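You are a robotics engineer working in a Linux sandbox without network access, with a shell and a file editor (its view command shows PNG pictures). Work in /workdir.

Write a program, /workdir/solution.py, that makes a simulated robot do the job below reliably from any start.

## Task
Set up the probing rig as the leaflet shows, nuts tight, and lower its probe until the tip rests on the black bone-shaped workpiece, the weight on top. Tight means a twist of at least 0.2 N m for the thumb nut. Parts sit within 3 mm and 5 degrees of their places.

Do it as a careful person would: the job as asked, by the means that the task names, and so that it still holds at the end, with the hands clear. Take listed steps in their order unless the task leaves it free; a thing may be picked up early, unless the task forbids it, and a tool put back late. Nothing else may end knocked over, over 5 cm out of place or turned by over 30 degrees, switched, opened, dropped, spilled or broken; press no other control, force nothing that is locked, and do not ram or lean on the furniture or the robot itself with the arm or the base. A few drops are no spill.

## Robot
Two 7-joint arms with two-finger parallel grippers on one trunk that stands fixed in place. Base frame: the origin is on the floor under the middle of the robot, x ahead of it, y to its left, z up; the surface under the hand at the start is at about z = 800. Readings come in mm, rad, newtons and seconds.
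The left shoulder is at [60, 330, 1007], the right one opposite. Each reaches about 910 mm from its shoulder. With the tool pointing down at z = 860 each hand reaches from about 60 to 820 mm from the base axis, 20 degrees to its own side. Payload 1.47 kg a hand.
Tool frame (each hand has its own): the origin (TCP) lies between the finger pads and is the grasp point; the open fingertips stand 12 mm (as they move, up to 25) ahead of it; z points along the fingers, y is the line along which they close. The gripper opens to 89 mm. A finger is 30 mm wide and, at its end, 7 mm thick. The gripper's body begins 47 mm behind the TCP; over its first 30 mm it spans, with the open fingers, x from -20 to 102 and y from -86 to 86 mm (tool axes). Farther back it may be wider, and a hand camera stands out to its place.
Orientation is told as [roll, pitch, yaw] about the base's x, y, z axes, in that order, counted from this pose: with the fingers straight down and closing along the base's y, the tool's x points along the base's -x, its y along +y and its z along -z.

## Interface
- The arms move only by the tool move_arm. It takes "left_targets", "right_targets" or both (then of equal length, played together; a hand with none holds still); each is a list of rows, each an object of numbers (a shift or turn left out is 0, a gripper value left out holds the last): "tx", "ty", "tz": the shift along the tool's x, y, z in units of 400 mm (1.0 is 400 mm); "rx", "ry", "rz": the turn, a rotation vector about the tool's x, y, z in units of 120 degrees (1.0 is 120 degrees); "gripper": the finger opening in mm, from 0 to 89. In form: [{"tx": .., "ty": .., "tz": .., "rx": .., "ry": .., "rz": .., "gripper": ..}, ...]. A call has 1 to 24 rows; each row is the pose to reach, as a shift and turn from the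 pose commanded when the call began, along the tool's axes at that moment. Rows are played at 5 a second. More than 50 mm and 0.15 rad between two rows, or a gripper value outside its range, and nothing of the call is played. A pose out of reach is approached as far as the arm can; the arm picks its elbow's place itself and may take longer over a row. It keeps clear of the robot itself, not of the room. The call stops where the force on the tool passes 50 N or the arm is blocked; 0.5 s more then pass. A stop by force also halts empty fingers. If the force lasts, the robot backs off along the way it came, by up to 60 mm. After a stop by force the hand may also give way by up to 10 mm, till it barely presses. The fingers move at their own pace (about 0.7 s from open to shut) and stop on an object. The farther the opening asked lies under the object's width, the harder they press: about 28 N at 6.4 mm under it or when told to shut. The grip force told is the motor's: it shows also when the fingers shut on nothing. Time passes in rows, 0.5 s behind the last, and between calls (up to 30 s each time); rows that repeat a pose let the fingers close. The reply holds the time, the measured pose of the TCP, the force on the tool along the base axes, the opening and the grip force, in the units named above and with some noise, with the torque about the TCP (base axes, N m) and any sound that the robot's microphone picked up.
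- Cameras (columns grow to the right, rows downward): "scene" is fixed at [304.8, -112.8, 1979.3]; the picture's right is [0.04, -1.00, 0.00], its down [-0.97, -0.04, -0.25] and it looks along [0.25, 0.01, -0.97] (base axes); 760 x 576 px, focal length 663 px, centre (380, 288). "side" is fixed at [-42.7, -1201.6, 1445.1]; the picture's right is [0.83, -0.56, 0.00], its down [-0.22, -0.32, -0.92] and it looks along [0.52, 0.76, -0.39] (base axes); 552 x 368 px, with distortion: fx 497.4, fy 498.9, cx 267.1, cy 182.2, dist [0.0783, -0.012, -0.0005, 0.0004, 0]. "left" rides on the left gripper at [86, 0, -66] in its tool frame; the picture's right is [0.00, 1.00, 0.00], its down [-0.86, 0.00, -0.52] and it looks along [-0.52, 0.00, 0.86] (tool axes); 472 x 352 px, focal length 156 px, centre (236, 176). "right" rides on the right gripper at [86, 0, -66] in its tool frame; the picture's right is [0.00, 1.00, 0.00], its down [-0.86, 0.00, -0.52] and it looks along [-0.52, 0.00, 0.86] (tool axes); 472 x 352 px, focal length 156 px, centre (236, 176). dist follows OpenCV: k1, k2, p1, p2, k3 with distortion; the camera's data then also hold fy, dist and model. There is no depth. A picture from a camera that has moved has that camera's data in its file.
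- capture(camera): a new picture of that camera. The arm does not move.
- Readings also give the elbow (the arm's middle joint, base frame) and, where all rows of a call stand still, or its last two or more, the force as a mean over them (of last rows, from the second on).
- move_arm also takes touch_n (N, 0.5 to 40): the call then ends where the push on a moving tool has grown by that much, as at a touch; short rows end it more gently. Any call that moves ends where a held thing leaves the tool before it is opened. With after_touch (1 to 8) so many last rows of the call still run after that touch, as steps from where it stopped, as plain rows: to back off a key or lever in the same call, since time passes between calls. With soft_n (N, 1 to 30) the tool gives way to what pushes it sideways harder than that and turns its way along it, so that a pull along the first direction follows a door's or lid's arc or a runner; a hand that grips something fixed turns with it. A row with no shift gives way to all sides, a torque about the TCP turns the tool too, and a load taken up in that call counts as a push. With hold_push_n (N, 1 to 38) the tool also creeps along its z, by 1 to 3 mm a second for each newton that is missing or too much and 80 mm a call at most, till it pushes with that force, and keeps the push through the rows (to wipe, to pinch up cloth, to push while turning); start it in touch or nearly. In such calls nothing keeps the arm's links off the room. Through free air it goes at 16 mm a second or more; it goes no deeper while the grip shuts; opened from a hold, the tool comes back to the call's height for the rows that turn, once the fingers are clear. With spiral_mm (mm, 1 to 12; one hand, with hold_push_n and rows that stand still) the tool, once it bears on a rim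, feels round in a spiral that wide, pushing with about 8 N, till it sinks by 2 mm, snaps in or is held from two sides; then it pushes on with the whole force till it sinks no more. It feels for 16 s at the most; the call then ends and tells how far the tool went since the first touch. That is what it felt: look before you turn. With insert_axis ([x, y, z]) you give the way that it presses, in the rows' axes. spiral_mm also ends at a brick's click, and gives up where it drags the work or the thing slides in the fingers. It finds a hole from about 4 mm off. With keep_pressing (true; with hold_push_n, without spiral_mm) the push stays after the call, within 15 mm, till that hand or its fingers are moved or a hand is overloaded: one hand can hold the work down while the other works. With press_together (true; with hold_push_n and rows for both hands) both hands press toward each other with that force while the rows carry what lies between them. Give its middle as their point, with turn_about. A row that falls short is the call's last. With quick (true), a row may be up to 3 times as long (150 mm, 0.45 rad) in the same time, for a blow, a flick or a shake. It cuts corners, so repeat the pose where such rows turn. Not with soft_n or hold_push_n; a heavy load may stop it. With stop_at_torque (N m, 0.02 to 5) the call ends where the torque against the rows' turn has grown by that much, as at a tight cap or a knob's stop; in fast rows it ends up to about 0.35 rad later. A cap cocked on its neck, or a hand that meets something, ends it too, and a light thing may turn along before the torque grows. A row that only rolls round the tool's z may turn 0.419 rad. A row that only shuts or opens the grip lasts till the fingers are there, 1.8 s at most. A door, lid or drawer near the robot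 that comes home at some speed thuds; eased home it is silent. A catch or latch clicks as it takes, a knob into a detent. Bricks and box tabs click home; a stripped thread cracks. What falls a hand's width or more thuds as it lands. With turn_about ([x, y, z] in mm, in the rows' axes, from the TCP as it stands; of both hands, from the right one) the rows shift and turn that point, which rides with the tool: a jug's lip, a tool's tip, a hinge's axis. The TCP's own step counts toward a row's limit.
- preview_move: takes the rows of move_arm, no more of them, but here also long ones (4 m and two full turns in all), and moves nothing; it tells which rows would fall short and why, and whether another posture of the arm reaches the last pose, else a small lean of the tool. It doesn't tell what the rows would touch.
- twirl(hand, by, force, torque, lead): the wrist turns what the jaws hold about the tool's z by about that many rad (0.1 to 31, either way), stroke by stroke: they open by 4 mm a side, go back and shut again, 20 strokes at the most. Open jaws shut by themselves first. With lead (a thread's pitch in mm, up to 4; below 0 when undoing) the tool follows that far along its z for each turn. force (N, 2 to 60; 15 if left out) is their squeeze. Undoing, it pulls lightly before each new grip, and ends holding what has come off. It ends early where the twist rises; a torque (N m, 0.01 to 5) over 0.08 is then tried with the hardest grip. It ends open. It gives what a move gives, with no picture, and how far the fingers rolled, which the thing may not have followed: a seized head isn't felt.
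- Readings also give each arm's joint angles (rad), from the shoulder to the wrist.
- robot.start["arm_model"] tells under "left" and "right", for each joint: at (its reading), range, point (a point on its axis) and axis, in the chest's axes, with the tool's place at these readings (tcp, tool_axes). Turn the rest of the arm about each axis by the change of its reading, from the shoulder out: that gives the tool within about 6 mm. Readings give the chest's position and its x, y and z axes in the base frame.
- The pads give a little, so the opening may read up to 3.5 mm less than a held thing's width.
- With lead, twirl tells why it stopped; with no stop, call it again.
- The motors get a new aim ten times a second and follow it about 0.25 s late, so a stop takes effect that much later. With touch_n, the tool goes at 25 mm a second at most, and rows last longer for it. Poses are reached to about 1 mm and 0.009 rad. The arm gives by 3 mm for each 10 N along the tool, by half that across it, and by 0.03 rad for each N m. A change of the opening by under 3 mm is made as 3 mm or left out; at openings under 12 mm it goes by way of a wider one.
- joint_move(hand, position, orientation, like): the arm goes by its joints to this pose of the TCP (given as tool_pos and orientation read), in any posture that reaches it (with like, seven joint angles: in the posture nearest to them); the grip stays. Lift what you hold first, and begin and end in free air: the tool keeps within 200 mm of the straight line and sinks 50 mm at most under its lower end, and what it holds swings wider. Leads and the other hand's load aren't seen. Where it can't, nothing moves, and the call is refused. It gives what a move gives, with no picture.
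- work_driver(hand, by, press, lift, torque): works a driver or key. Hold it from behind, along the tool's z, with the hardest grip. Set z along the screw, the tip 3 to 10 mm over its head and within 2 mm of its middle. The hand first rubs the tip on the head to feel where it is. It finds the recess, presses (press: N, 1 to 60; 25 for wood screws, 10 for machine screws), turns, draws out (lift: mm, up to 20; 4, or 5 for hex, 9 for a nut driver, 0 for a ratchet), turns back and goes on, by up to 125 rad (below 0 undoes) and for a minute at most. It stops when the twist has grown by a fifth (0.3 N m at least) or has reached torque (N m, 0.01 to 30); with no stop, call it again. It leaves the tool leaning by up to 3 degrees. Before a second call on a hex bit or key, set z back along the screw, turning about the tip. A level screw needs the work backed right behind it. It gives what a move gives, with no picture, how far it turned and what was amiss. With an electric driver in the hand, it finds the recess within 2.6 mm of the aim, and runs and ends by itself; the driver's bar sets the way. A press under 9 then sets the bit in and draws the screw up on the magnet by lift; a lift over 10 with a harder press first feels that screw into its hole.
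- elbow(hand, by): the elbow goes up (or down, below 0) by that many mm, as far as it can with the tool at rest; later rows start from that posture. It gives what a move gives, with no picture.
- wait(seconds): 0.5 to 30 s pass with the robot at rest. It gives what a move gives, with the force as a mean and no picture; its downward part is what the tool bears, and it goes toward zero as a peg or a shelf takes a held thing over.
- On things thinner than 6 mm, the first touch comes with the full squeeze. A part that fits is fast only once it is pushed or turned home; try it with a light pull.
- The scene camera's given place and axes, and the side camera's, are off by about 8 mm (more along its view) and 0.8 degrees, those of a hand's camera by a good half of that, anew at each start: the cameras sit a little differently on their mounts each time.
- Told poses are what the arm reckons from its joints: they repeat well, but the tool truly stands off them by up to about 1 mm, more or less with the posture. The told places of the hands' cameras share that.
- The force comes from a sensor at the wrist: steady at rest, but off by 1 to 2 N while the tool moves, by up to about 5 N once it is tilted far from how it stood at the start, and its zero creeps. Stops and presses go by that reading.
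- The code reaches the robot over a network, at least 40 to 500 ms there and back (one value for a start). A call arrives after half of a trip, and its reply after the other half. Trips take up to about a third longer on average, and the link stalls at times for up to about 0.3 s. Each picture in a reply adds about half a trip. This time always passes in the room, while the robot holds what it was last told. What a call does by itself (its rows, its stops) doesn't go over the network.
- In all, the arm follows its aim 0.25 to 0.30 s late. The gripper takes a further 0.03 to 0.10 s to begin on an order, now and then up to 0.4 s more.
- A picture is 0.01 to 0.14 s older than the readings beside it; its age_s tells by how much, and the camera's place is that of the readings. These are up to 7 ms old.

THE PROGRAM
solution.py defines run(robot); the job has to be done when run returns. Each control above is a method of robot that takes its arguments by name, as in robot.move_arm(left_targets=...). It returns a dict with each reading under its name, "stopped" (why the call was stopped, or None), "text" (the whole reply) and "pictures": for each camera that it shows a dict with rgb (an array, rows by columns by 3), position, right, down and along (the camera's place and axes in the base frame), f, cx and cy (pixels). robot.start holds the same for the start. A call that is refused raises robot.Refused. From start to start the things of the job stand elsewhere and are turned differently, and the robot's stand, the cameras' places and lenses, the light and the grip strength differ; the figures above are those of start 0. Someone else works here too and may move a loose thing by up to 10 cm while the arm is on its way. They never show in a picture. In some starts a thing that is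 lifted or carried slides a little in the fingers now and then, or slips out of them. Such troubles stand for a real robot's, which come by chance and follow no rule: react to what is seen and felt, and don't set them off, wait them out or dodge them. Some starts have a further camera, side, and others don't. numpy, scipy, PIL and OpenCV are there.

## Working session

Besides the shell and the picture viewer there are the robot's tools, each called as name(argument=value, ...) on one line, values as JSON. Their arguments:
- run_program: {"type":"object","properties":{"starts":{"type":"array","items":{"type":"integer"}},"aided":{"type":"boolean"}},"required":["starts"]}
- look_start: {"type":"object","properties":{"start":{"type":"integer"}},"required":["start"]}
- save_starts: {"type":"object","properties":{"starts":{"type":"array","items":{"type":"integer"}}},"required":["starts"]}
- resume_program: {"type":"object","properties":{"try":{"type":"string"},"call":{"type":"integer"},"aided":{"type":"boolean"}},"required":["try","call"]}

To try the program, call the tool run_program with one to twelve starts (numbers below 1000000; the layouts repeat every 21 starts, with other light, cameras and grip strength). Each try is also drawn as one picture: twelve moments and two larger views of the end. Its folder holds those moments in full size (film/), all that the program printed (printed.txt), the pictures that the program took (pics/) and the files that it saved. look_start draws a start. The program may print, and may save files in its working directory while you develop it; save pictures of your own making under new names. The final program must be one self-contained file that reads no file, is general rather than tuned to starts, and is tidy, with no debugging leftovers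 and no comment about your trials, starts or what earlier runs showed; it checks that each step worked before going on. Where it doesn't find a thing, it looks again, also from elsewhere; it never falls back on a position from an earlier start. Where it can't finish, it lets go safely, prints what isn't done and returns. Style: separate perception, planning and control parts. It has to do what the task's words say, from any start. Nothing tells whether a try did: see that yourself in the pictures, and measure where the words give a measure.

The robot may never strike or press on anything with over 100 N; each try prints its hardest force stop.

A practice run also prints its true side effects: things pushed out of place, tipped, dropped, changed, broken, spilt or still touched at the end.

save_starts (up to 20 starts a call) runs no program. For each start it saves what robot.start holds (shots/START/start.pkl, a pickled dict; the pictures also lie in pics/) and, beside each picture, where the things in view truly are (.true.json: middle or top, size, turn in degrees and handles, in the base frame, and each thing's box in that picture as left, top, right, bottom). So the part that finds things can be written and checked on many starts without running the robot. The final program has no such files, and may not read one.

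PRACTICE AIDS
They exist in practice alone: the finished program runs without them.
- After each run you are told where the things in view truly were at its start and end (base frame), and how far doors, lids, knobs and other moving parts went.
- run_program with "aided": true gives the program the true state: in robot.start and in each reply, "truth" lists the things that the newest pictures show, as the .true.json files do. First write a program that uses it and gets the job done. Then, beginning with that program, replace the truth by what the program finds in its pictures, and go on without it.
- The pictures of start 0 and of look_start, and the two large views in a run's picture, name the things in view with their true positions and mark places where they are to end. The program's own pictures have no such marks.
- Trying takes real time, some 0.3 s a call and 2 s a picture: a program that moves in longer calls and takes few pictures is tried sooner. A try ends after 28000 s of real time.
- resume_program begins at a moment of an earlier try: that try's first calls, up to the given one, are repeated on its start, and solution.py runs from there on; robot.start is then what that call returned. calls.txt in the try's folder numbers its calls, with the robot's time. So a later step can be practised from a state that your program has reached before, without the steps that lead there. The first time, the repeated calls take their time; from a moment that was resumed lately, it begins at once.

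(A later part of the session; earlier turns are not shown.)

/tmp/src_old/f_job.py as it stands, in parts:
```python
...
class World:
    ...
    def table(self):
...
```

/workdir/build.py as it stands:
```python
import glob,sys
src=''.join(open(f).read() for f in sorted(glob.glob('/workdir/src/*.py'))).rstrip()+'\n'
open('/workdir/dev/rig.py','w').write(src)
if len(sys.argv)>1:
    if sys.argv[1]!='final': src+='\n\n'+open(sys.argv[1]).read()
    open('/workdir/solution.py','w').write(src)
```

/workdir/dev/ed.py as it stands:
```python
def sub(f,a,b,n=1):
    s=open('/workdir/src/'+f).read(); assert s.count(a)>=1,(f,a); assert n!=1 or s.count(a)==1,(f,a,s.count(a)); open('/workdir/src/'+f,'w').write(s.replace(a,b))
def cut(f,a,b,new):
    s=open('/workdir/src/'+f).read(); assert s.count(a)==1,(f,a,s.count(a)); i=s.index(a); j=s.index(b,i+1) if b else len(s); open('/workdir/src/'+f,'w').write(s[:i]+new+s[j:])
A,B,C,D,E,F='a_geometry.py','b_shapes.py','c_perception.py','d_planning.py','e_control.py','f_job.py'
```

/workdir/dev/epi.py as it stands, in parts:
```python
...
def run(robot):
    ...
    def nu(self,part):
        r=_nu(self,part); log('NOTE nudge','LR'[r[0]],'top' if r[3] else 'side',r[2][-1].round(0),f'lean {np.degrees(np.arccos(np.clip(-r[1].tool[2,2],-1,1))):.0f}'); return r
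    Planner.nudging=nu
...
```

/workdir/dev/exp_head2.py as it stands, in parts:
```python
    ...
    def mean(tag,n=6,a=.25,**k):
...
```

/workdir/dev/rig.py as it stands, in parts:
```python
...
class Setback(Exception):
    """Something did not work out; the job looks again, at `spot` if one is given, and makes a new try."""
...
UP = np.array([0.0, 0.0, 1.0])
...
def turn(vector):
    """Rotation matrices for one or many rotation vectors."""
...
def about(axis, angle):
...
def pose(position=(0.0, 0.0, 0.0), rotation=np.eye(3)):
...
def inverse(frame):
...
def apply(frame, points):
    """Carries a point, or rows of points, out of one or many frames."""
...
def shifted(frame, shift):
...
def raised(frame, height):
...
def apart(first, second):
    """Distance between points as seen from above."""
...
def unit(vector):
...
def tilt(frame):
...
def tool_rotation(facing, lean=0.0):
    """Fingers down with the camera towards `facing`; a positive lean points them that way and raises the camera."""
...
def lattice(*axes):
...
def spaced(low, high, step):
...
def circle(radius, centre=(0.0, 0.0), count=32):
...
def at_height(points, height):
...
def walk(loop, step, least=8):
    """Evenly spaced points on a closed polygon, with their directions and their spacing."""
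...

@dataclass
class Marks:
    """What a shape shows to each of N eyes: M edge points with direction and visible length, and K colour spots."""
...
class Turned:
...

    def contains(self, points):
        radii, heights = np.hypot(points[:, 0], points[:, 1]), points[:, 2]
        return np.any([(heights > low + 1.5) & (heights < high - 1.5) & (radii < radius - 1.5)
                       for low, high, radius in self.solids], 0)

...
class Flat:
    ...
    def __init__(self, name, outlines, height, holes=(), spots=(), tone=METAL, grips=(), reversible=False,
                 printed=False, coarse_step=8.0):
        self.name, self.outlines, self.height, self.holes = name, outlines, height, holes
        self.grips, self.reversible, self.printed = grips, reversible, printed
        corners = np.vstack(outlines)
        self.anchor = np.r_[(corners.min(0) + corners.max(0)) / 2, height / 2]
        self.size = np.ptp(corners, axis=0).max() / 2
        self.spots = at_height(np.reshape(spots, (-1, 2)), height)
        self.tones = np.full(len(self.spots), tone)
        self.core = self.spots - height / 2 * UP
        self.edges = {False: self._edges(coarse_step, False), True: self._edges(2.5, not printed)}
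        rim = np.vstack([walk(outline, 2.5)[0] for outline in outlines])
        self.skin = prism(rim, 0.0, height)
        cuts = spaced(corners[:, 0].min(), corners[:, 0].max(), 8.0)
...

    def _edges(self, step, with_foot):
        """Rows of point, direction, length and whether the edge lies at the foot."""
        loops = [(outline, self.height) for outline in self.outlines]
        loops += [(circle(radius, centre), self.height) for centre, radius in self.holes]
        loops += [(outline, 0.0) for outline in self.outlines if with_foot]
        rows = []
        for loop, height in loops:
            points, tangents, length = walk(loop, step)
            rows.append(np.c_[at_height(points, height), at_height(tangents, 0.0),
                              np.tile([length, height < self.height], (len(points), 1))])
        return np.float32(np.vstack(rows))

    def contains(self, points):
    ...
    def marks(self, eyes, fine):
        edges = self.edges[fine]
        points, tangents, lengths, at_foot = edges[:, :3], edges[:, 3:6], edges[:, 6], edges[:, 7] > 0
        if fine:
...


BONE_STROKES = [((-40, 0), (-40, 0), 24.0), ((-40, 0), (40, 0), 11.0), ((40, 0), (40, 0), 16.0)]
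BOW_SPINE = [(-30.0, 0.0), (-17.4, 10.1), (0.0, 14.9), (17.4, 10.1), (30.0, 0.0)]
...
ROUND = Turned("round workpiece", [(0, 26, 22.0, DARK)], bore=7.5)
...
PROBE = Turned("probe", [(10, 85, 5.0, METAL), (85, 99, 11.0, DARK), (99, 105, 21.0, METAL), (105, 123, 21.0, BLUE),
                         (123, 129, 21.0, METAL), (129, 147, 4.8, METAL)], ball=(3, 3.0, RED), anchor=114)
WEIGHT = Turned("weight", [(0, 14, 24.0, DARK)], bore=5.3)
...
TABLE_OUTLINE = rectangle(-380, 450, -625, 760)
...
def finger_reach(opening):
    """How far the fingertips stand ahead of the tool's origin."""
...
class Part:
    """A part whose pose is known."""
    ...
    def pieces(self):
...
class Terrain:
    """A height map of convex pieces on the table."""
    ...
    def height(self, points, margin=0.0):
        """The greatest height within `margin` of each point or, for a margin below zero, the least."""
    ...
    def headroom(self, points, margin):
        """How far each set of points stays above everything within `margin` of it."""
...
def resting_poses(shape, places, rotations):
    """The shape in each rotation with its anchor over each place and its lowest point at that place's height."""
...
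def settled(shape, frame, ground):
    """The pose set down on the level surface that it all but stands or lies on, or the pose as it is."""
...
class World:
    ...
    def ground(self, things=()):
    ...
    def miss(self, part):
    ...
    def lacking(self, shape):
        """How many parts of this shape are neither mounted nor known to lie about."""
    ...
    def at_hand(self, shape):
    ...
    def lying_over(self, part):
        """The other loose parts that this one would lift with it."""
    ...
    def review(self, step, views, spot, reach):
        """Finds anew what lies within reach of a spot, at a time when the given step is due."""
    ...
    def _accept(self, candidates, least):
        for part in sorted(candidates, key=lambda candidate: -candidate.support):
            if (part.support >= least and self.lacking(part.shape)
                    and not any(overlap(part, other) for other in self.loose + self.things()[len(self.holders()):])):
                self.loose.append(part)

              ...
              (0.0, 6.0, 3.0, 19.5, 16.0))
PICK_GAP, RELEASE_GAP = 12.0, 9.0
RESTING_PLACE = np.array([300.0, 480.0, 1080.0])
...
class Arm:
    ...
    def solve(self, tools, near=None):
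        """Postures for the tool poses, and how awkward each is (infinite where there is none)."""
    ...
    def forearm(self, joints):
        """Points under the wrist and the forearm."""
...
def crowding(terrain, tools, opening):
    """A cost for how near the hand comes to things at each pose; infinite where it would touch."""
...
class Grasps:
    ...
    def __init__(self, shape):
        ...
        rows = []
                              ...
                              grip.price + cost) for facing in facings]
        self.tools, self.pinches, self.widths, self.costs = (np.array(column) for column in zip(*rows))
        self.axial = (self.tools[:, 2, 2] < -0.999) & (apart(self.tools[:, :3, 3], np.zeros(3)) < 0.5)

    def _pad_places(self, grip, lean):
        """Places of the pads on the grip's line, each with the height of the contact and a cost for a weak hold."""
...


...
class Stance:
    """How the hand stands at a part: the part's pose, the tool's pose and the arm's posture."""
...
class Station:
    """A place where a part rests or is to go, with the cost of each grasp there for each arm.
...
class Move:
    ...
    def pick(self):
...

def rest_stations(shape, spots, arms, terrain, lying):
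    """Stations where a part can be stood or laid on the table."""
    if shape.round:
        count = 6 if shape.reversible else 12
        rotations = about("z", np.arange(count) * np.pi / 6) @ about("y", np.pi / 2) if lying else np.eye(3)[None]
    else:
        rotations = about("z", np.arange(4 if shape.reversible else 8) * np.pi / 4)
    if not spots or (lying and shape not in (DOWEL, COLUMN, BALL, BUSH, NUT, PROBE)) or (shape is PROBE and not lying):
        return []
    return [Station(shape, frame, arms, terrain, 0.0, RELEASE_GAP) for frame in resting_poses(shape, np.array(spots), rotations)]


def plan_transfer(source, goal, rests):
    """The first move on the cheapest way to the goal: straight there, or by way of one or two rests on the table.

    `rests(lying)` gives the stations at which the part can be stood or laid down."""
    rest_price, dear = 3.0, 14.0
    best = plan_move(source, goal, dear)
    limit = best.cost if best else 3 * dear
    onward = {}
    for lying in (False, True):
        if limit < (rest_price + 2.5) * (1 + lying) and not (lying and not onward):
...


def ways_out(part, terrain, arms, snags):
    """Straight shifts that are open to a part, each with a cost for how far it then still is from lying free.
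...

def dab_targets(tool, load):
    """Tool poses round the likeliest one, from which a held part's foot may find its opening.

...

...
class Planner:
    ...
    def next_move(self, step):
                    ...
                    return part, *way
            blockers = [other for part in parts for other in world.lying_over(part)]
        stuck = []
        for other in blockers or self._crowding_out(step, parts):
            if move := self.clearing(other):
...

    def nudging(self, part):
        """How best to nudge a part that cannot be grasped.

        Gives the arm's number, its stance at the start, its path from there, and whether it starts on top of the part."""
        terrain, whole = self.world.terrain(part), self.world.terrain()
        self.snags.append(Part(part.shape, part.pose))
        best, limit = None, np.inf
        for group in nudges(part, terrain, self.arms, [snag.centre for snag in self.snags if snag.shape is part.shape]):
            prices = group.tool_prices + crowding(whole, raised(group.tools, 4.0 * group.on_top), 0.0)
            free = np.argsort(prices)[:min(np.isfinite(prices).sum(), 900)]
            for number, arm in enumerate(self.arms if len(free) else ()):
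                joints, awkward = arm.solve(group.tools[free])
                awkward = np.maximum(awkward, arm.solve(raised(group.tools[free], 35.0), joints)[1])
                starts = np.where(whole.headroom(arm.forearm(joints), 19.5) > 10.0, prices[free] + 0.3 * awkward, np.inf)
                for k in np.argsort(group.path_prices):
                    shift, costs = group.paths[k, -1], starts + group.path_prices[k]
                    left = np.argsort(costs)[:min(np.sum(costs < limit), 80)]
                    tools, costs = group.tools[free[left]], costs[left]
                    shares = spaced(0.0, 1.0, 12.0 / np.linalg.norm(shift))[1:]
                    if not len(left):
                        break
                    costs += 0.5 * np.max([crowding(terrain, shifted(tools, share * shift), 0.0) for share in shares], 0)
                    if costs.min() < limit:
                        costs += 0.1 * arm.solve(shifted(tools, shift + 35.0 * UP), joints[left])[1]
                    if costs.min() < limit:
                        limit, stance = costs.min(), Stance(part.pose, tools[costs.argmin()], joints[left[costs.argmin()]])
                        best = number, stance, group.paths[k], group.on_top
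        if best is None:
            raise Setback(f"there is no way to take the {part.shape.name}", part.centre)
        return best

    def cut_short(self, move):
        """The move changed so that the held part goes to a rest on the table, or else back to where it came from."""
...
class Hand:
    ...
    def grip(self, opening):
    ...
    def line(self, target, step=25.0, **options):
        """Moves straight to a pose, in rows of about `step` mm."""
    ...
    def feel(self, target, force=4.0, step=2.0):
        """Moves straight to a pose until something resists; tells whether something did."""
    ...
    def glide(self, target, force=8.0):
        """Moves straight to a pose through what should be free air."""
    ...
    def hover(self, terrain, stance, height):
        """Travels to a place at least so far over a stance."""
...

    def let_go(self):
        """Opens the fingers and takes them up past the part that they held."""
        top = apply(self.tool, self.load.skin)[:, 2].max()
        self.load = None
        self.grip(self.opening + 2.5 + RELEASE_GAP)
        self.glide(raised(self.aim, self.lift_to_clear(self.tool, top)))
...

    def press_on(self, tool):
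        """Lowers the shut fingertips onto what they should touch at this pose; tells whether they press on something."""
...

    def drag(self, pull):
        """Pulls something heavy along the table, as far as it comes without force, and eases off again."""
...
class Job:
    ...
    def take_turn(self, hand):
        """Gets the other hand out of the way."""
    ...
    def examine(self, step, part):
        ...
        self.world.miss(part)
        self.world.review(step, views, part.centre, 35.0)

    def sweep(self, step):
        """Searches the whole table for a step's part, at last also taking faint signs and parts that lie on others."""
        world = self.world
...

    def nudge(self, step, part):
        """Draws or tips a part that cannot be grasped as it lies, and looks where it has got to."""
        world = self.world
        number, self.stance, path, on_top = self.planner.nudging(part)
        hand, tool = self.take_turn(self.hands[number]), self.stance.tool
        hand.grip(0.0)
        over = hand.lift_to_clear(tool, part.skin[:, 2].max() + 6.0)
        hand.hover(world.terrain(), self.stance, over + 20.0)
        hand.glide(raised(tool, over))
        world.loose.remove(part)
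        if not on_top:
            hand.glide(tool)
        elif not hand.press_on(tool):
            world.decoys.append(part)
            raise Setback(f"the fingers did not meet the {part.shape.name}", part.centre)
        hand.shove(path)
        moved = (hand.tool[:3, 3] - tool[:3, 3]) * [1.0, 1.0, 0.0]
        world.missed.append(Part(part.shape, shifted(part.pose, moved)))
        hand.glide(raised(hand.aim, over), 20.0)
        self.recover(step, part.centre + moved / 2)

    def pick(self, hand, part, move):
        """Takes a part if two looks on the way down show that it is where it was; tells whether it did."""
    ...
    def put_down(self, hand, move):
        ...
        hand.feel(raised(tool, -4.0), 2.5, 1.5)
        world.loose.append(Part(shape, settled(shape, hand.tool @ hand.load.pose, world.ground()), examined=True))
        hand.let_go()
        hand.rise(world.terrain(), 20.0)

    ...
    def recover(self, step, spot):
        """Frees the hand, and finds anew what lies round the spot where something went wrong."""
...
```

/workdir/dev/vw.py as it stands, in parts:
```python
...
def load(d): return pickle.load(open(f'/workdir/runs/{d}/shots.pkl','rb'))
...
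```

resume_program(try="026_start12", call=358, aided=true)

```text
start 12: the program ran to its end; ended at 6141 s after 2615 calls; force stops 0; side effects: none; picture: runs/027_start12/film.png
truly, at the start (base frame, mm): probing base middle [501.0, 10.0, 858.0], turned -169.0 degrees; locating dowel middle [566.0, 310.0, 827.0], turned 43.0 degrees; locating dowel middle [571.0, 401.0, 827.0], turned -156.0 degrees; locating dowel middle [560.0, 203.0, 827.0], turned 92.0 degrees; locating dowel middle [507.0, 361.0, 827.0], turned -17.0 degrees; locating dowel middle [481.0, 337.0, 827.0], turned -91.0 degrees; bone-shaped workpiece middle [643.0, 426.0, 819.0], turned -59.0 degrees; bowed workpiece middle [628.0, 235.0, 819.0], turned -90.0 degrees; round workpiece middle [442.0, 201.0, 817.0], turned -177.0 degrees; datum ball middle [512.0, 425.0, 834.0], turned -64.0 degrees; bridge column middle [535.0, -191.0, 842.0], turned 176.0 degrees; bridge column middle [580.0, -170.0, 842.0], turned -94.0 degrees; probe bridge middle [634.0, -285.0, 822.0], turned -87.0 degrees; guide bush middle [490.0, -309.0, 818.0], turned -87.0 degrees; plunger probe middle [588.0, -553.0, 821.0], turned -80.0 degrees; probe weight middle [518.0, -367.0, 813.0], turned -132.0 degrees
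truly, at the end (base frame, mm): probing base middle [501.0, 10.0, 858.0], turned -169.0 degrees; locating dowel middle [469.0, -37.0, 827.0], turned 28.0 degrees; locating dowel middle [522.0, 67.0, 827.0], turned 175.0 degrees; locating dowel middle [548.0, -21.0, 827.0], turned -29.0 degrees; locating dowel middle [461.0, 48.0, 827.0], turned -45.0 degrees; locating dowel middle [581.0, 79.0, 827.0], turned -135.0 degrees; bone-shaped workpiece middle [676.0, -16.0, 820.0], turned -98.0 degrees; bowed workpiece middle [553.0, 66.0, 831.0], turned -169.0 degrees; round workpiece middle [461.0, 48.0, 831.0], turned -177.0 degrees; datum ball middle [512.0, 425.0, 834.0], turned -64.0 degrees; bridge column middle [535.0, -191.0, 842.0], turned 176.0 degrees; bridge column middle [580.0, -170.0, 842.0], turned -94.0 degrees; probe bridge middle [634.0, -285.0, 822.0], turned -87.0 degrees; guide bush middle [490.0, -309.0, 818.0], turned -87.0 degrees; plunger probe middle [588.0, -553.0, 821.0], turned -80.0 degrees; probe weight middle [518.0, -367.0, 813.0], turned -132.0 degrees
Giving up: the bone-shaped workpiece did not get to its place
Not done: placing a bone-shaped workpiece, placing a datum ball, placing a column, placing a column, placing a bridge, placing a thumb nut, placing a thumb nut, placing a guide bush, placing a probe, placing a weight
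```

```bash
cd /workdir; python3 lg.py 027 s | cut -c1-1500; python3 lg.py 027 358 450 | grep -v "fit " | cut -c1-190 | head -60
```

```text
##### runs/027_start12
 7 bone-s@358 358: nograsp bone-s [634.  68. 824.] tilt 95 sup 0.54 358: nudge L side [-47.   9.  13.] lean 4 384: nograsp bone-s [635.  68. 824.] tilt 100 sup 0.56 384: nudge L top [  0. 136.   0.] lean 0 420: nograsp bone-s [630.  69. 829.] tilt 91 sup 0.46 420: nudge L side [ 44. -18.  13.] lean 58 449: sweep 595: nograsp bone-s [632.  69. 829.] tilt 90 sup 0.52 595: nudge L side [ 45. -18.  13.] lean 10 621: sweep 767: nograsp bone-s [633.  68. 829.] tilt 91 sup 0.51 767: nudge L side [ 45. -16.  13.] lean 17 793: nograsp bone-s [636.  68. 824.] tilt 91 sup 0.52 793: nudge L top [  0. 136.   0.] lean 4 820: sweep 969: sweep 1119: sweep 1269: sweep 1418: nograsp bone-s [642. 115. 820.] tilt 91 sup 0.50 1418: nudge L top [  35. -131.    0.] lean 0 1456: nograsp bone-s [679.  -6. 827.] tilt 91 sup 0.50 1456: nudge R top [-35. 131.   0.] lean 4 !1463  the fingers did not meet the bone-shaped workpiece 1481: sweep 1636: sweep 1793: nograsp bone-s [192. -30. 822.] tilt 91 sup 0.59 1793: nudge L top [ 62. -62.   0.] lean 0 !1798  the fingers did not meet the bone-shaped workpiece 1827: nograsp bone-s [171. -96. 822.] tilt 93 sup 0.65 1827: nudge L top [88.  0.  0.] lean 1 !1832  the fingers did not meet the bone-shaped workpiece 1860: nograsp bone-s [157. -76. 820.] tilt 93 sup 0.63 1860: nudge R top [108. -29.   0.] lean 0 !1864  the fingers did not meet the bone-shaped workpiece 1881: sweep 2036: sweep 2192: sweep 2348: sweep 2504: sweep 2660: sweep 2816: sweep !2972  the bone
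[2973 6141s c679] END
##### runs/027_start12
358 === STEP 7 bone-shaped workpiece
358 NOTE nograsp bone-s [634 68 824] tilt 95 sup 0.54
358 NOTE nudge L side [-47 9 13] lean 4
359 l m 2 at [611 39.9 910.8] err [0.5 0.1 0.3] [0 0 0] F [-0.3 0.2 0.6] w0.0 
361 l m 4 t8.0 at [662.8 53.1 882.7] err [0.4 -0.3 0] [0 -0 -1] F [-0.3 0.2 0.4] w0.0 
362 l m 5 t8.0 at [662.6 53.1 858] err [0.2 -0.3 0.2] [0 -0 -1] F [-0.2 0 0.7] w0.0 
363 l m 2 t12.0 at [657.7 54.5 858.3] err [0.2 0.1 0.5] [0 -0 -1] F [-0.2 0.1 0.6] w0.0 
364 l m 6 t12.0 at [644.7 56.8 868.5] err [-0.1 -0.1 0.7] [-0 -2 -1] F [-0.4 -0.1 0.1] w0.0 
365 l m 11 t12.0 at [615.5 62.9 871.7] err [0.2 0.2 0.9] [-0 -2 -1] F [-0.4 0.3 0.2] w0.0 
366 l m 5 t20.0 at [615.2 63 896.3] err [-0.1 0.3 0.6] [-0 -2 -1] F [-0.4 0.2 0.1] w0.0 
367 l m 2 at [615.1 63 896.1] err [-0.2 0.3 0.4] [0 -0 -1] F [-0.4 0 0.2] w10.8 
368 l m 8 t12.0 at [615.3 63 931.6] err [-0 0.3 -0.1] [0 -0 -1] F [-0.2 0.3 0.2] w10.8 
384 REVIEW [610 73 833] 150.0 5 views; new: bone [635 68 824] t100 0.56 TRUTH [3.6 0.3 -3.7] tilt 100.2/90; lacking []
384 NOTE nograsp bone-s [635 68 824] tilt 100 sup 0.56
384 NOTE nudge L top [0 136 0] lean 0
385 l m 2 at [610.1 40.1 943.3] err [-0 -0.1 0.4] [-4 0 5] F [-0.3 0.2 0.7] w0.0 
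387 l m 4 t8.0 at [651.3 99.6 887.8] err [0 0 0.2] [1 2 -1] F [-0.3 0.1 0.5] w0.0 
388 l m 13 t3.0 at [652.1 99.1 871.2] err [0.8 -0.5 2.7] [1 2 -1] F [-0.3 0.1 1.4] w0.0 STOP touch 
389 l m 1 at [652.3 99 871.2] err [0.2 -0.1 2] [-1 -3 -0] F [-0.5 0.6 3.2] w0.0 
390 l m 23 t12.0 at [651.5 167.8 869.3] err [-0.6 0.7 0.1] [-0 0 2] F [-0.4 0.2 0.5] w0.0 
391 l m 23 t12.0 at [651.4 235.7 869.2] err [-0.7 0.6 0] [-0 -0 1] F [-0.1 0 0.6] w0.0 
392 l m 3 t20.0 at [651.7 235.3 880.9] err [-0.4 0.2 -0.3] [-0 -0 1] F [-0.4 0.1 0.4] w0.0 
393 l m 2 at [651.6 235.3 880.9] err [-0.5 0.2 -0.3] [-0 -0 1] F [-0.4 0.4 0.3] w10.8 
394 l m 10 t12.0 at [651.2 235.6 929.8] err [-0.9 0.5 0.6] [-0 -0 1] F [-0.4 0.3 0.5] w10.8 
410 REVIEW [635 136 815] 150.0 5 views; new: bone [632 68 825] t94 0.58 TRUTH [1.7 -0.9 -3.4] tilt 94.3/90; lacking []
420 REVIEW [632 68 825] 35.0 3 views; new: bone [630 69 829] t91 0.46 TRUTH [0.4 -0.5 0.9] tilt 90.9/90; lacking []
420 NOTE nograsp bone-s [630 69 829] tilt 91 sup 0.46
420 NOTE nudge L side [44 -18 13] lean 58
421 l m 2 at [619.2 33.8 911.3] err [0.1 0 0.1] [-3 4 2] F [-0.5 0.3 0.5] w0.0 
424 l m 4 t8.0 at [592.8 70.4 887.9] err [0.2 -0 0.5] [-3 -0 4] F [-0.2 -0.2 0.9] w0.0 
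425 l m 5 t8.0 at [592.5 70.9 863.2] err [-0.1 0.5 0.3] [-3 -0 4] F [-0.4 -0.1 0.8] w0.0 
426 l m 2 t12.0 at [597.6 68.4 863.1] err [0.3 -0.1 0.2] [-2 1 4] F [-0.3 -0.1 0.8] w0.0 
427 l m 6 t12.0 at [609.1 63.8 873.2] err [-0.2 0.3 0.3] [-2 1 4] F [-0.1 0 0.8] w0.0 
428 l m 11 t12.0 at [637.1 52.3 875.8] err [0.1 0.3 -0.1] [-2 1 4] F [-0.3 0.1 0.7] w0.0 
429 l m 5 t20.0 at [636.9 52 900.3] err [-0.1 0 -0.1] [-2 1 5] F [-0.3 -0.3 0.6] w0.0 
430 l m 2 at [637 51.8 900.4] err [0 -0.2 -0] [-2 1 4] F [-0.3 -0.2 0.8] w10.8 
431 l m 5 t12.0 at [637 51.9 924.8] err [0 -0.1 0.4] [-3 0 4] F [-0.3 0.1 0.5] w10.8 
449 REVIEW [653 59 815] 150.0 5 views; new: lacking ['bone']
449 NOTE sweep
```

```bash
cd /workdir; python3 lg.py 027 793 803 | grep -v "fit " | cut -c1-130;  python3 lg.py 027 1418 1428 | grep -v "fit " | cut -c1-130; python3 lg.py 027 1456 1464 | grep -v "fit " | cut -c1-130; grep REVIEW runs/027_start12/log.txt | cut -c1-170 | head -24; cd dev; python3 dv.py 027 f 384 410 446 1456
```

```text
##### runs/027_start12
793 REVIEW [656 60 815] 150.0 5 views; new: bone [636 68 824] t91 0.52 TRUTH [1.5 1.9 -4] tilt 90.8/90; lacking []
793 NOTE nograsp bone-s [636 68 824] tilt 91 sup 0.52
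793 NOTE nudge L top [0 136 0] lean 4
794 l m 2 at [656.2 46.9 929] err [-0.1 -0 0.1] [-0 -2 -2] F [-0.5 1 1.1] w0.0 
796 l m 4 t8.0 at [632.5 39.9 888.8] err [-0.2 0.1 0.1] [-2 2 4] F [-0.2 0.9 1.1] w0.0 
797 l m 14 t3.0 at [632.9 39.7 872.1] err [0.2 -0.1 3.7] [-2 2 3] F [-0.5 0.8 2.1] w0.0 STOP touch 
798 l m 1 at [633.1 39.6 872.1] err [0.2 -0.1 2] [-1 -1 0] F [-0.7 1.1 3.9] w0.0 
799 l m 23 t12.0 at [633.2 108.6 870.8] err [0.3 0.9 0.7] [0 -0 2] F [-0.2 1 1] w0.0 
800 l m 23 t12.0 at [635.7 168.9 876.5] err [2.8 -6.8 6.4] [-2 -13 1] F [-0.2 0.9 1] w0.0 STOP touch 
801 l m 1 at [635.1 166.7 876.7] err [-0.6 -0.2 0.2] [1 -1 -2] F [-0.2 0.8 1] w0.0 
802 l m 3 t20.0 at [635.8 166.8 891.2] err [0.1 -0.1 1.4] [-1 -1 0] F [-0.3 0.8 0.9] w0.0 
803 l m 2 at [635.8 166.8 890.9] err [0.1 -0.1 1.1] [-1 -1 0] F [-0.3 0.7 0.8] w10.8 
##### runs/027_start12
1418 REVIEW [642 115 821] 35.0 3 views; new: bone [642 115 820] t91 0.50 TRUTH [-0.1 0.8 0.5] tilt 90.7/90; lacking []
1418 NOTE nograsp bone-s [642 115 820] tilt 91 sup 0.50
1418 NOTE nudge L top [35 -131 0] lean 0
1419 l m 2 at [611.9 74 900.1] err [-0.3 0.1 0.4] [1 4 1] F [-0.7 1.5 1] w0.0 
1421 l m 4 t8.0 at [639.9 150.4 884] err [-0 0.1 -0.4] [2 -0 -2] F [-0.4 1.1 1.1] w0.0 
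1422 l m 13 t3.0 at [639.8 150.4 871.2] err [-0.1 0.1 5.8] [2 -0 -2] F [-0.5 1.4 1.6] w0.0 STOP touch 
1423 l m 1 at [640.1 150.4 871.1] err [0.3 0 1.9] [-1 -2 -0] F [-1.2 1.5 4.5] w0.0 
1424 l m 23 t12.0 at [657.4 85.2 871.2] err [0 0.5 2] [-0 -2 0] F [-1.2 2.7 5.5] w0.0 
1425 l m 23 t12.0 at [674.9 19.5 871] err [-0.1 0.5 1.8] [-0 -2 0] F [-1.2 2.8 5.3] w0.0 
1426 l m 3 t20.0 at [674.9 18.6 881] err [-0.1 -0.4 -0.3] [-1 0 -0] F [-0.5 1.5 0.9] w0.0 
1427 l m 2 at [675.1 18.8 882.2] err [0.1 -0.2 0.9] [-0 -2 0] F [-0.6 1.5 1] w10.8 
1428 l m 10 t12.0 at [675 18.6 929.7] err [0 -0.4 0.4] [-1 -2 -0] F [-0.5 1 0.9] w10.8 
##### runs/027_start12
1456 REVIEW [677 -16 821] 35.0 3 views; new: bone [679 -6 827] t91 0.50 TRUTH [2.9 9.7 7.1] tilt 91.1/90; lacking []
1456 NOTE nograsp bone-s [679 -6 827] tilt 91 sup 0.50
1456 NOTE nudge R top [-35 131 0] lean 4
1460 r m 2 at [301 -479.8 1080.6] err [1 0.2 0.6] [-3 -2 0] F [-0.1 0.7 -0.3] w0.0 
1462 r m 4 t8.0 at [675.8 -48 891.6] err [0.2 0.2 0] [-0 -0 0] F [-0.2 0.3 0] w0.0 
1463 r m 14 t3.0 at [676.1 -47.8 872.3] err [0.5 0.4 0.5] [-0 -0 0] F [-0.3 0.5 0.1] w0.0 
1463 SETBACK the fingers did not meet the bone-shaped workpiece
1464 r m 2 at [676 -47.8 872.2] err [0.4 0.4 0.4] [-0 -0 0] F [-0.2 0.5 0] w10.8 
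[384 747s c17] REVIEW [610.  73. 833.] 150.0 5 views; new: bone [635.  68. 824.] t100 0.56 TRUTH [ 3.6  0.3 -3.7] tilt 100.2/90; lacking []
[410 820s c34] REVIEW [635. 136. 815.] 150.0 5 views; new: bone [632.  68. 825.] t94 0.58 TRUTH [ 1.7 -0.9 -3.4] tilt 94.3/90; lacking []
[420 849s c35] REVIEW [632.  68. 825.] 35.0 3 views; new: bone [630.  69. 829.] t91 0.46 TRUTH [ 0.4 -0.5  0.9] tilt 90.9/90; lacking []
[449 908s c54] REVIEW [653.  59. 815.] 150.0 5 views; new: lacking ['bone']
[595 1215s c83] REVIEW [631.  67. 829.] 35.0 3 views; new: bone [632.  69. 829.] t90 0.52 TRUTH [0.6 1.  0.7] tilt 90.4/90; lacking []
[621 1271s c102] REVIEW [654.  60. 815.] 150.0 5 views; new: lacking ['bone']
[767 1577s c131] REVIEW [633.  66. 829.] 35.0 3 views; new: bone [633.  68. 829.] t91 0.51 TRUTH [0.5 0.7 0.5] tilt 90.9/90; lacking []
[793 1633s c151] REVIEW [656.  60. 815.] 150.0 5 views; new: bone [636.  68. 824.] t91 0.52 TRUTH [ 1.5  1.9 -4. ] tilt 90.8/90; lacking []
[820 1710s c169] REVIEW [637. 131. 815.] 150.0 5 views; new: lacking ['bone']
[969 2011s c188] REVIEW [207. 284. 825.] 35.0 3 views; new: lacking ['bone']
[1119 2296s c197] REVIEW [207. 277. 824.] 35.0 3 views; new: lacking ['bone']
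[1269 2580s c206] REVIEW [207. 289. 824.] 35.0 3 views; new: lacking ['bone']
[1418 2885s c236] REVIEW [642. 115. 821.] 35.0 3 views; new: bone [642. 115. 820.] t91 0.50 TRUTH [-0.1  0.8  0.5] tilt 90.7/90; lacking []
[1444 2947s c256] REVIEW [659.  49. 815.] 150.0 5 views; new: bone [677. -16. 821.] t92 0.50 TRUTH [1.2 0.2 0.9] tilt 91.5/90; lacking []
[1456 2981s c257] REVIEW [677. -16. 821.] 35.0 3 views; new: bone [679.  -6. 827.] t91 0.50 TRUTH [2.9 9.7 7.1] tilt 91.1/90; lacking []
[1481 3040s c277] REVIEW [679.  -6. 815.] 150.0 5 views; new: lacking ['bone']
[1636 3369s c318] REVIEW [ 208. -222.  827.] 35.0 3 views; new: lacking ['bone']
[1793 3673s c336] REVIEW [202. -16. 816.] 35.0 3 views; new: bone [192. -30. 822.] t91 0.59 TRUTH [-484.3  -14.     1.7] tilt 91.5/90; lacking []
[1815 3724s c354] REVIEW [192. -30. 815.] 150.0 5 views; new: bone [ 160. -122.  829.] t101 0.56 TRUTH [-515.9 -106.4    8.6] tilt 100.8/90; lacking []
[1827 3757s c355] REVIEW [ 160. -122.  829.] 35.0 3 views; new: bone [171. -96. 822.] t93 0.65 TRUTH [-504.7  -80.4    2.5] tilt 93.1/90; lacking []
[1851 3813s c372] REVIEW [171. -96. 815.] 150.0 5 views; new: bone [152. -57. 824.] t106 0.64 TRUTH [-523.7  -40.9    4. ] tilt 106.0/90; lacking []
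[1860 3838s c374] REVIEW [152. -57. 824.] 35.0 3 views; new: bone [157. -76. 820.] t93 0.63 TRUTH [-519.5  -60.2   -0.3] tilt 92.9/90; lacking []
[1881 3889s c394] REVIEW [157. -76. 815.] 150.0 5 views; new: lacking ['bone']
[2036 4217s c440] REVIEW [ 206. -196.  823.] 35.0 3 views; new: lacking ['bone']
```

View /workdir/pics/a.png

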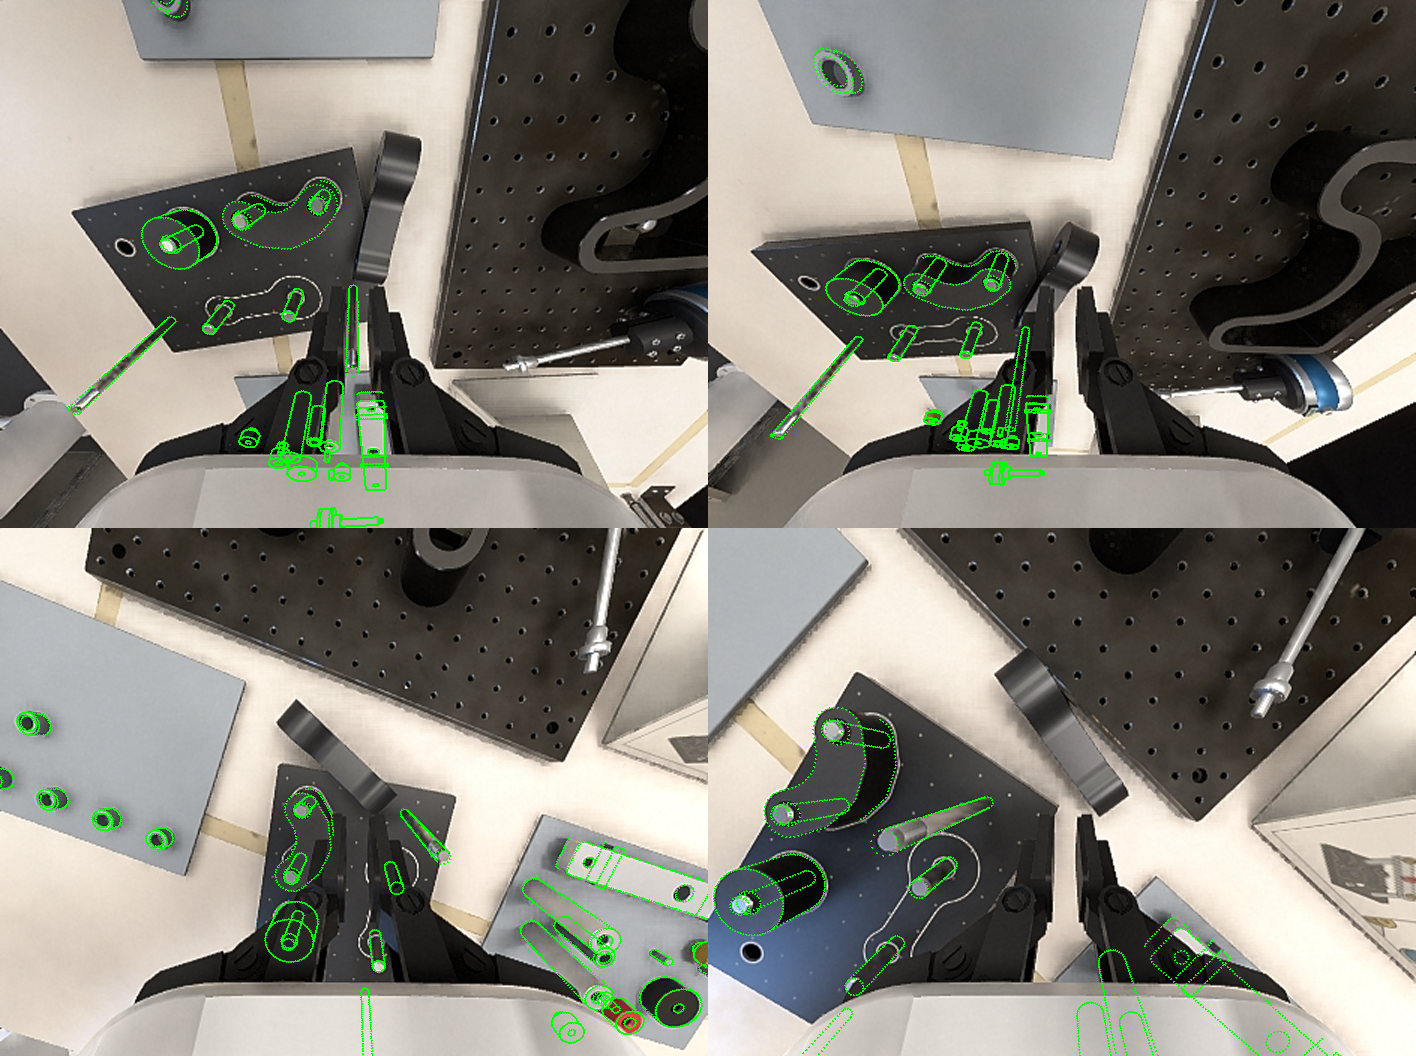

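```bash
cd /workdir; PYTHONPATH=dev python3 - <<'X'
from ed import *
# --- flat parts seen from any side
sub(B,'''        self.spots = at_height(np.reshape(spots, (-1, 2)), height)
        self.tones = np.full(len(self.spots), tone)
        self.core = self.spots - height / 2 * UP
        self.edges = {False: self._edges(coarse_step, False), True: self._edges(2.5, not printed)}
''','''        self.spots = at_height(np.reshape(spots, (-1, 2)), height)
        self.tones = np.full(len(self.spots), tone)
        self.core = self.spots - height / 2 * UP
        self.edges = {False: self._edges(coarse_step, bool(grips)), True: self._edges(2.5, not printed)}
''')
cut(B,'''    def _edges(self, step, with_foot):''','''    def contains(self, points):
        outline''','''    def _edges(self, step, with_foot):
        """Rows of point, direction, length, whether the edge lies at the foot, and whether it is on an outline."""
        loops = [(outline, True) for outline in self.outlines]
        loops += [(circle(radius, centre), False) for centre, radius in self.holes]
        rows = []
        for (loop, outer), at_foot in itertools.product(loops, (False, True)[:1 + with_foot]):
            points, tangents, length = walk(loop, step)
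            rows.append(np.c_[at_height(points, 0.0 if at_foot else self.height), at_height(tangents, 0.0),
                              np.tile([length, at_foot, outer], (len(points), 1))])
        return np.float32(np.vstack(rows))

''')
cut(B,'''        points, tangents, lengths, at_foot = edges''','''BONE_STROKES =''','''        points, tangents, lengths = edges[:, :3], edges[:, 3:6], edges[:, 6]
        shown = np.where(edges[:, 7] > 0.0, eyes[:, 2:] < 0.0, eyes[:, 2:] > self.height)
        spots = self.spots[None]
        if fine or self.grips:
            walls = np.cross(tangents, np.float32(UP)) * edges[:, 8:]
            shown |= eyes @ walls.T - np.sum(points * walls, 1) > 0.1 * np.linalg.norm(eyes, axis=1, keepdims=True)
            spots = spots + np.outer(np.clip(eyes[:, 2] - self.height, -self.height, 0.0), UP)[:, None]
        return Marks(points[None], tangents[None], lengths * shown, spots, np.ones((1, len(self.spots))), self.tones)


''')
sub(B,'''        self.size = np.ptp(corners, axis=0).max() / 2
''','''        self.size, self.breadth = np.ptp(corners, axis=0).max() / 2, np.ptp(corners[:, 1])
''')
# --- only on the table
sub(C,'''            if (part.support >= least and self.lacking(part.shape)
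''','''            place = apply(inverse(self.bench), part.centre)[:2]
            on_table = np.all((place > TABLE_OUTLINE.min(0) + 15.0) & (place < TABLE_OUTLINE.max(0) - 15.0))
            if (part.support >= least and self.lacking(part.shape) and on_table
''')
# --- grasps by the faces, tipping rests
sub(D,'''        self.tools, self.pinches, self.widths, self.costs = ''','''        rows += [] if shape.round else self._by_the_faces()
        self.tools, self.pinches, self.widths, self.costs = ''')
sub(D,'''    def _pad_places(self, grip, lean):''','''    def _by_the_faces(self):
        """Grasps on a flat part's rim with the pads on its two faces, for when it stands on its edge."""
        shape, rows = self.shape, []
        for point, tangent in zip(*walk(shape.outlines[0], 10.0)[:2]):
            rim, inward = np.r_[point, shape.height / 2], np.array([-tangent[1], tangent[0], 0.0])
            along, across, _ = np.abs(rim - shape.anchor)
            if along < 50.0 and abs(inward[1]) > 0.9:
                for angle, side in itertools.product((-0.5, 0.0, 0.5), (-1.0, 1.0)):
                    axis = about("z", angle) @ [0.0, np.sign(inward[1]), 0.0]
                    tool = pose(rim + 11.0 * inward - finger_reach(shape.height) * axis,
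                                np.stack([np.cross(side * UP, axis), side * UP, axis], 1))
                    rows.append((tool, rim + 5.0 * inward, shape.height, 1.0 + along / 50 + (shape.breadth / 2 - across) / 6))
        return rows

    def _pad_places(self, grip, lean):''')
cut(D,'''def rest_stations(''','''def plan_transfer(''','''def rest_stations(shape, spots, arms, terrain, lying):
    """Stations where a part can be stood or laid on the table.

    A flat part is laid down by leaning it past its balance, so that it falls on its face as the fingers open wide."""
    gap, rotations = RELEASE_GAP, np.eye(3)[None]
    if not shape.round:
        rotations = about("z", np.arange(4 if shape.reversible else 8) * np.pi / 4)
        if lying:
            slope = np.arctan2(shape.breadth, shape.height) - 0.25
            gap, rotations = TIPPING_GAP, np.vstack([rotations @ about("x", side * slope) for side in (-1.0, 1.0)])
    elif lying:
        rotations = about("z", np.arange(6 if shape.reversible else 12) * np.pi / 6) @ about("y", np.pi / 2)
    if not spots or shape in ((ROUND, WEIGHT) if lying else (PROBE,)):
        return []
    return [Station(shape, frame, arms, terrain, 0.0, gap) for frame in resting_poses(shape, np.array(spots), rotations)]


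''')
sub(D,'''    onward = {}
    for lying in (False, True):''','''    onward = {}
    for lying in (False, True)[:1 + source.grasps.shape.round]:''')
sub(D,'PICK_GAP, RELEASE_GAP = 12.0, 9.0','PICK_GAP, RELEASE_GAP, TIPPING_GAP = 12.0, 9.0, 58.0')
sub(D,'''            blockers = [other for part in parts for other in world.lying_over(part)]
''','''            blockers = [other for part in parts for other in world.lying_over(part)]
            blockers += [part for part in parts if not part.shape.round and tilt(part.pose) > 0.8]
''')
cut(D,'''@dataclass
class Nudges:''','''def dab_targets(tool, load):''','''def pressing_poses(part, seed, count=2500):
    """Tool poses at which the shut fingertips lie on top of a part, with a price for leaning and being off its middle."""
    random, skin = np.random.default_rng(seed), part.skin
    leans = at_height(random.normal(size=(count, 2)) * random.uniform(0.0, 0.6, (count, 1)), 0.0)
    rotations = turn(leans) @ tool_rotation(random.uniform(0.0, 2 * np.pi, count))
    top = skin[skin[:, 2] > skin[:, 2].max() - 1.0]
    middle = top.mean(0)
    places = middle + (random.choice(top, count) - middle) * random.uniform(0.0, 0.7, (count, 1))
    tools = pose(places + random.normal(size=(count, 3)) * 6.0 - finger_reach(0.0) * rotations[:, :, 2], rotations)
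    tips = apply(tools, at_height(lattice(spaced(-15.0, 15.0, 3.0), [-6.0, 0.0, 6.0]), finger_reach(0.0)))
    rooms = tips[..., 2] - np.minimum(*(Terrain(0.0, pieces).height(tips) for pieces in ([top], part.pieces())))
    bearing = rooms < rooms.min(1, keepdims=True) + 0.7
    off_middle = apart(np.einsum("nk,nkj->nj", bearing, tips) / bearing.sum(1, keepdims=True), middle)
    prices = off_middle / min(part.shape.size, 40.0) + 0.8 * np.linalg.norm(leans, axis=1) + 0.3 / bearing.sum(1)
    return raised(tools, -rooms.min(1)), np.where(rooms.min(1) < 50.0, prices, np.inf)


''')
cut(D,'''    def nudging(self, part):''','''    def cut_short(self, move):''','''    def nudging(self, part):
        """How to draw a part that cannot be grasped towards more room, with the shut fingertips on top of it.

        Gives the arm's number, its stance at the start, and the shift."""
        terrain, whole = self.world.terrain(part), self.world.terrain()
        self.snags.append(Part(part.shape, part.pose))
        shifts, shift_prices = ways_out(part, terrain, self.arms, [old.centre for old in self.snags if old.shape is part.shape])
        tools, prices = pressing_poses(part, len(self.snags))
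        prices += crowding(whole, raised(tools, 4.0), 0.0)
        free = np.argsort(prices)[:min(np.isfinite(prices).sum(), 900)]
        tools, prices, best, limit = tools[free], prices[free], None, np.inf
        for number, arm in enumerate(self.arms if len(tools) else ()):
            joints, awkward = arm.solve(tools)
            awkward = np.maximum(awkward, arm.solve(raised(tools, 35.0), joints)[1])
            starts = np.where(whole.headroom(arm.forearm(joints), 19.5) > 10.0, prices + 0.3 * awkward, np.inf)
            for price, shift in sorted(zip(shift_prices, shifts), key=lambda pair: pair[0]):
                left = np.argsort(starts)[:min(np.sum(starts + price < limit), 80)]
                if not len(left):
                    break
                path = np.outer(spaced(0.0, 1.0, 12.0 / np.linalg.norm(shift))[1:], shift)
                costs = starts[left] + price + 0.5 * np.max([crowding(terrain, shifted(tools[left], way), 0.0) for way in path], 0)
                if costs.min() < limit:
                    costs += 0.1 * arm.solve(shifted(tools[left], shift + 35.0 * UP), joints[left])[1]
                if costs.min() < limit:
                    limit, k = costs.min(), left[costs.argmin()]
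                    best = number, Stance(part.pose, tools[k], joints[k]), shift
        if best is None:
            raise Setback(f"there is no way to take the {part.shape.name}", part.centre)
        return best

''')
cut(E,'''    def press_on(self, tool):''','''    def drag(self, pull):''','''    def nudge(self, tool, shift):
        """Presses the shut fingertips on what they should meet at a pose, and draws it along as far as it comes easily.

        Tells whether they met anything."""
        if not self.feel(raised(tool, -9.0), 3.0, 1.5):
            return False
        self.line(raised(self.aim, -2.5))
        if self.feel(shifted(self.aim, shift), 10.0, 3.0):
            self.line(shifted(self.aim, -2.0 * unit(shift)))
        return True

''')
sub(E,'''    def let_go(self):
        """Opens the fingers and takes them up past the part that they held."""
        top = apply(self.tool, self.load.skin)[:, 2].max()
        self.load = None
        self.grip(self.opening + 2.5 + RELEASE_GAP)''','''    def let_go(self, room=RELEASE_GAP):
        """Opens the fingers and takes them up past the part that they held."""
        top = apply(self.tool, self.load.skin)[:, 2].max()
        self.load = None
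        self.grip(self.opening + 2.5 + room)''')
cut(F,'''    def nudge(self, step, part):''','''    def pick(self, hand, part, move):''','''    def nudge(self, step, part):
        """Draws a part that cannot be grasped where it lies towards more room, and looks where it has got to."""
        world = self.world
        number, self.stance, shift = self.planner.nudging(part)
        hand, tool = self.take_turn(self.hands[number]), self.stance.tool
        hand.grip(0.0)
        hand.hover(world.terrain(), self.stance, 30.0)
        hand.glide(raised(tool, 12.0))
        met = hand.nudge(tool, shift)
        moved = (hand.tool[:3, 3] - tool[:3, 3]) * [1.0, 1.0, 0.0]
        part.pose = shifted(part.pose, moved)
        world.miss(part)
        hand.glide(raised(hand.aim, 20.0), 20.0)
        if not met:
            world.decoys.append(part)
            raise Setback(f"the fingers did not meet the {part.shape.name}", part.centre)
        self.recover(step, part.centre - moved / 2)

''')
sub(F,'''        world.loose.append(Part(shape, settled(shape, hand.tool @ hand.load.pose, world.ground()), examined=True))
        hand.let_go()
''','''        frame = settled(shape, hand.tool @ hand.load.pose, world.ground())
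        world.loose.append(Part(shape, frame, examined=move.target.gap < TIPPING_GAP))
        hand.let_go(move.target.gap)
''')
sub(F,'''        self.world.review(step, views, part.centre, 35.0)
''','''        self.world.review(step, views, part.centre, 35.0)
        if not any(apart(other.centre, part.centre) < 45.0 for other in self.world.at_hand(part.shape)):
            self.world.decoys.append(part)
''')
X
sed -i "s/'top' if r\[3\] else 'side',r\[2\]\[-1\].round(0)/r[2].round(0)/" dev/epi.py; python3 build.py dev/epi.py; cat dev/data.py | head -40; ls dev
```

```text
from rig import *
import rig,pickle,os,glob,time
np.set_printoptions(precision=2,suppress=True,linewidth=200)
RUNS=sorted(os.path.basename(d) for d in glob.glob('/workdir/runs/00[78]_*'))
NAMES={'locating dowel':DOWEL,'bone-shaped workpiece':BONE,'bowed workpiece':BOW,'round workpiece':ROUND,'datum ball':BALL,'bridge column':COLUMN,'probe bridge':BRIDGE,'guide bush':BUSH,'plunger probe':PROBE,'probe weight':WEIGHT}
def get(d):
    S=pickle.load(open(f'/workdir/runs/{d}/shots.pkl','rb')); st=pickle.load(open(f'/workdir/runs/{d}/start.pkl','rb'))
    truth={}
    for p in S:
        for t in p['truth']: 
            if not any(u['name']==t['name'] and np.linalg.norm(np.subtract(u['centre'],t['centre']))<3 for u in truth.values()): truth[len(truth)]=t
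    truth=list(truth.values())
    M={h:inverse(pose(st[h+'_tool_pos'],rotation_from_reading(st[h+'_orientation'])))@told_camera(st['pictures'][h]) for h in('left','right')}
    V=[]
    for p in S[1:]:
        v=View(p,p['T']@M[p['hand']],tool=p['T'],opening=p['width']); v.hand=p['hand']; v.rgb=p['rgb']; V.append(v)
    f=f'/workdir/runs/{d}/cal.pkl'
    if not os.path.exists(f):
        th=[t for t in truth if 'base' in t['name']][0]; B=pose([*th['centre'][:2],818],about('z',np.radians(th['yaw'])))
        sight=[(h,v,find_print(v,B,20,np.radians([0.]))) for h in M for v in [v for v in V if v.hand==h][:6]]
        base,seats=calibrate(sight,B)
        for v in V: v.correct(seats[v.hand])
        scene=View(S[0],told_camera(S[0]))
        bench=find_in_scene(BENCH,scene,lattice(np.arange(450.0, 850.0, 6.0), np.arange(-250.0, 250.0, 6.0), [800.]), np.radians(np.arange(-9.0, 9.1, 1.5)))[0]; bench[2,3]=800
        t=time.time(); trays=[find_plate(TRAY,V,bench@pose([*p,0]),70,.15) for p in TRAY_PLACES]; bench=find_plate(BOARD,V,bench,45,.05)
        g=fit(BOARD,bench,V,np.array([3,3,3,1e-5,1e-5,.02]))
        print(d,time.time()-t,[np.r_[x[:2,3],np.degrees(heading(x))] for x in trays+[bench]],g.pose[:3,3],g.support)
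        pickle.dump((base,seats,bench,trays),open(f,'wb'))
    base,seats,bench,trays=pickle.load(open(f,'rb'))
    for v in V: v.correct(seats[v.hand])
    w=World.__new__(World); w.base,w.bench,w.trays=base,bench,trays; w.loose=[]; w.missed=[]; w.decoys=[]; w.unexplored=[]; w.mounted={s:pose(s.place) for s in STUDS}; w.start=st
    return w,V,truth
if __name__=='__main__':
    for d in RUNS: get(d)
def draw(v,items,scale=2):
    im=cv2.resize(np.ascontiguousarray(v.rgb[...,::-1]) if hasattr(v,'rgb') else np.uint8(np.clip(v.image,0,255))[...,::-1],None,fx=scale,fy=scale,interpolation=cv2.INTER_CUBIC)
    for shape,P,*c in items:
        px,dp,n,l,m=outline_in(v,shape,P[None],True)
        for u in px[0][(l[0]>.05)&(dp[0]>20)]:
            if np.abs(u).max()<3000: cv2.circle(im,tuple(np.int32(np.rint(((u+.5)*scale-.5)*4))),2,c[0] if c else (0,255,0),-1,shift=2)
__pycache__
ba.py
bench.py
bot.py
data.py
dv.py
ed.py
epi.py
epi_rec.py
exp.py
exp_head.py
exp_head2.py
kin.py
l1.py
l2.py
m1.py
mkck.py
o1.txt
o2.txt
p1.py
q1.py
q2.py
r1.py
r2.py
r3.py
r4.py
r5.py
rig.py
s1.py
s2.py
s3.py
t1.py
t1b.py
t2.py
t3.py
t4.py
t5.py
t6.py
t7.py
t8.py
top.py
vw.py
```

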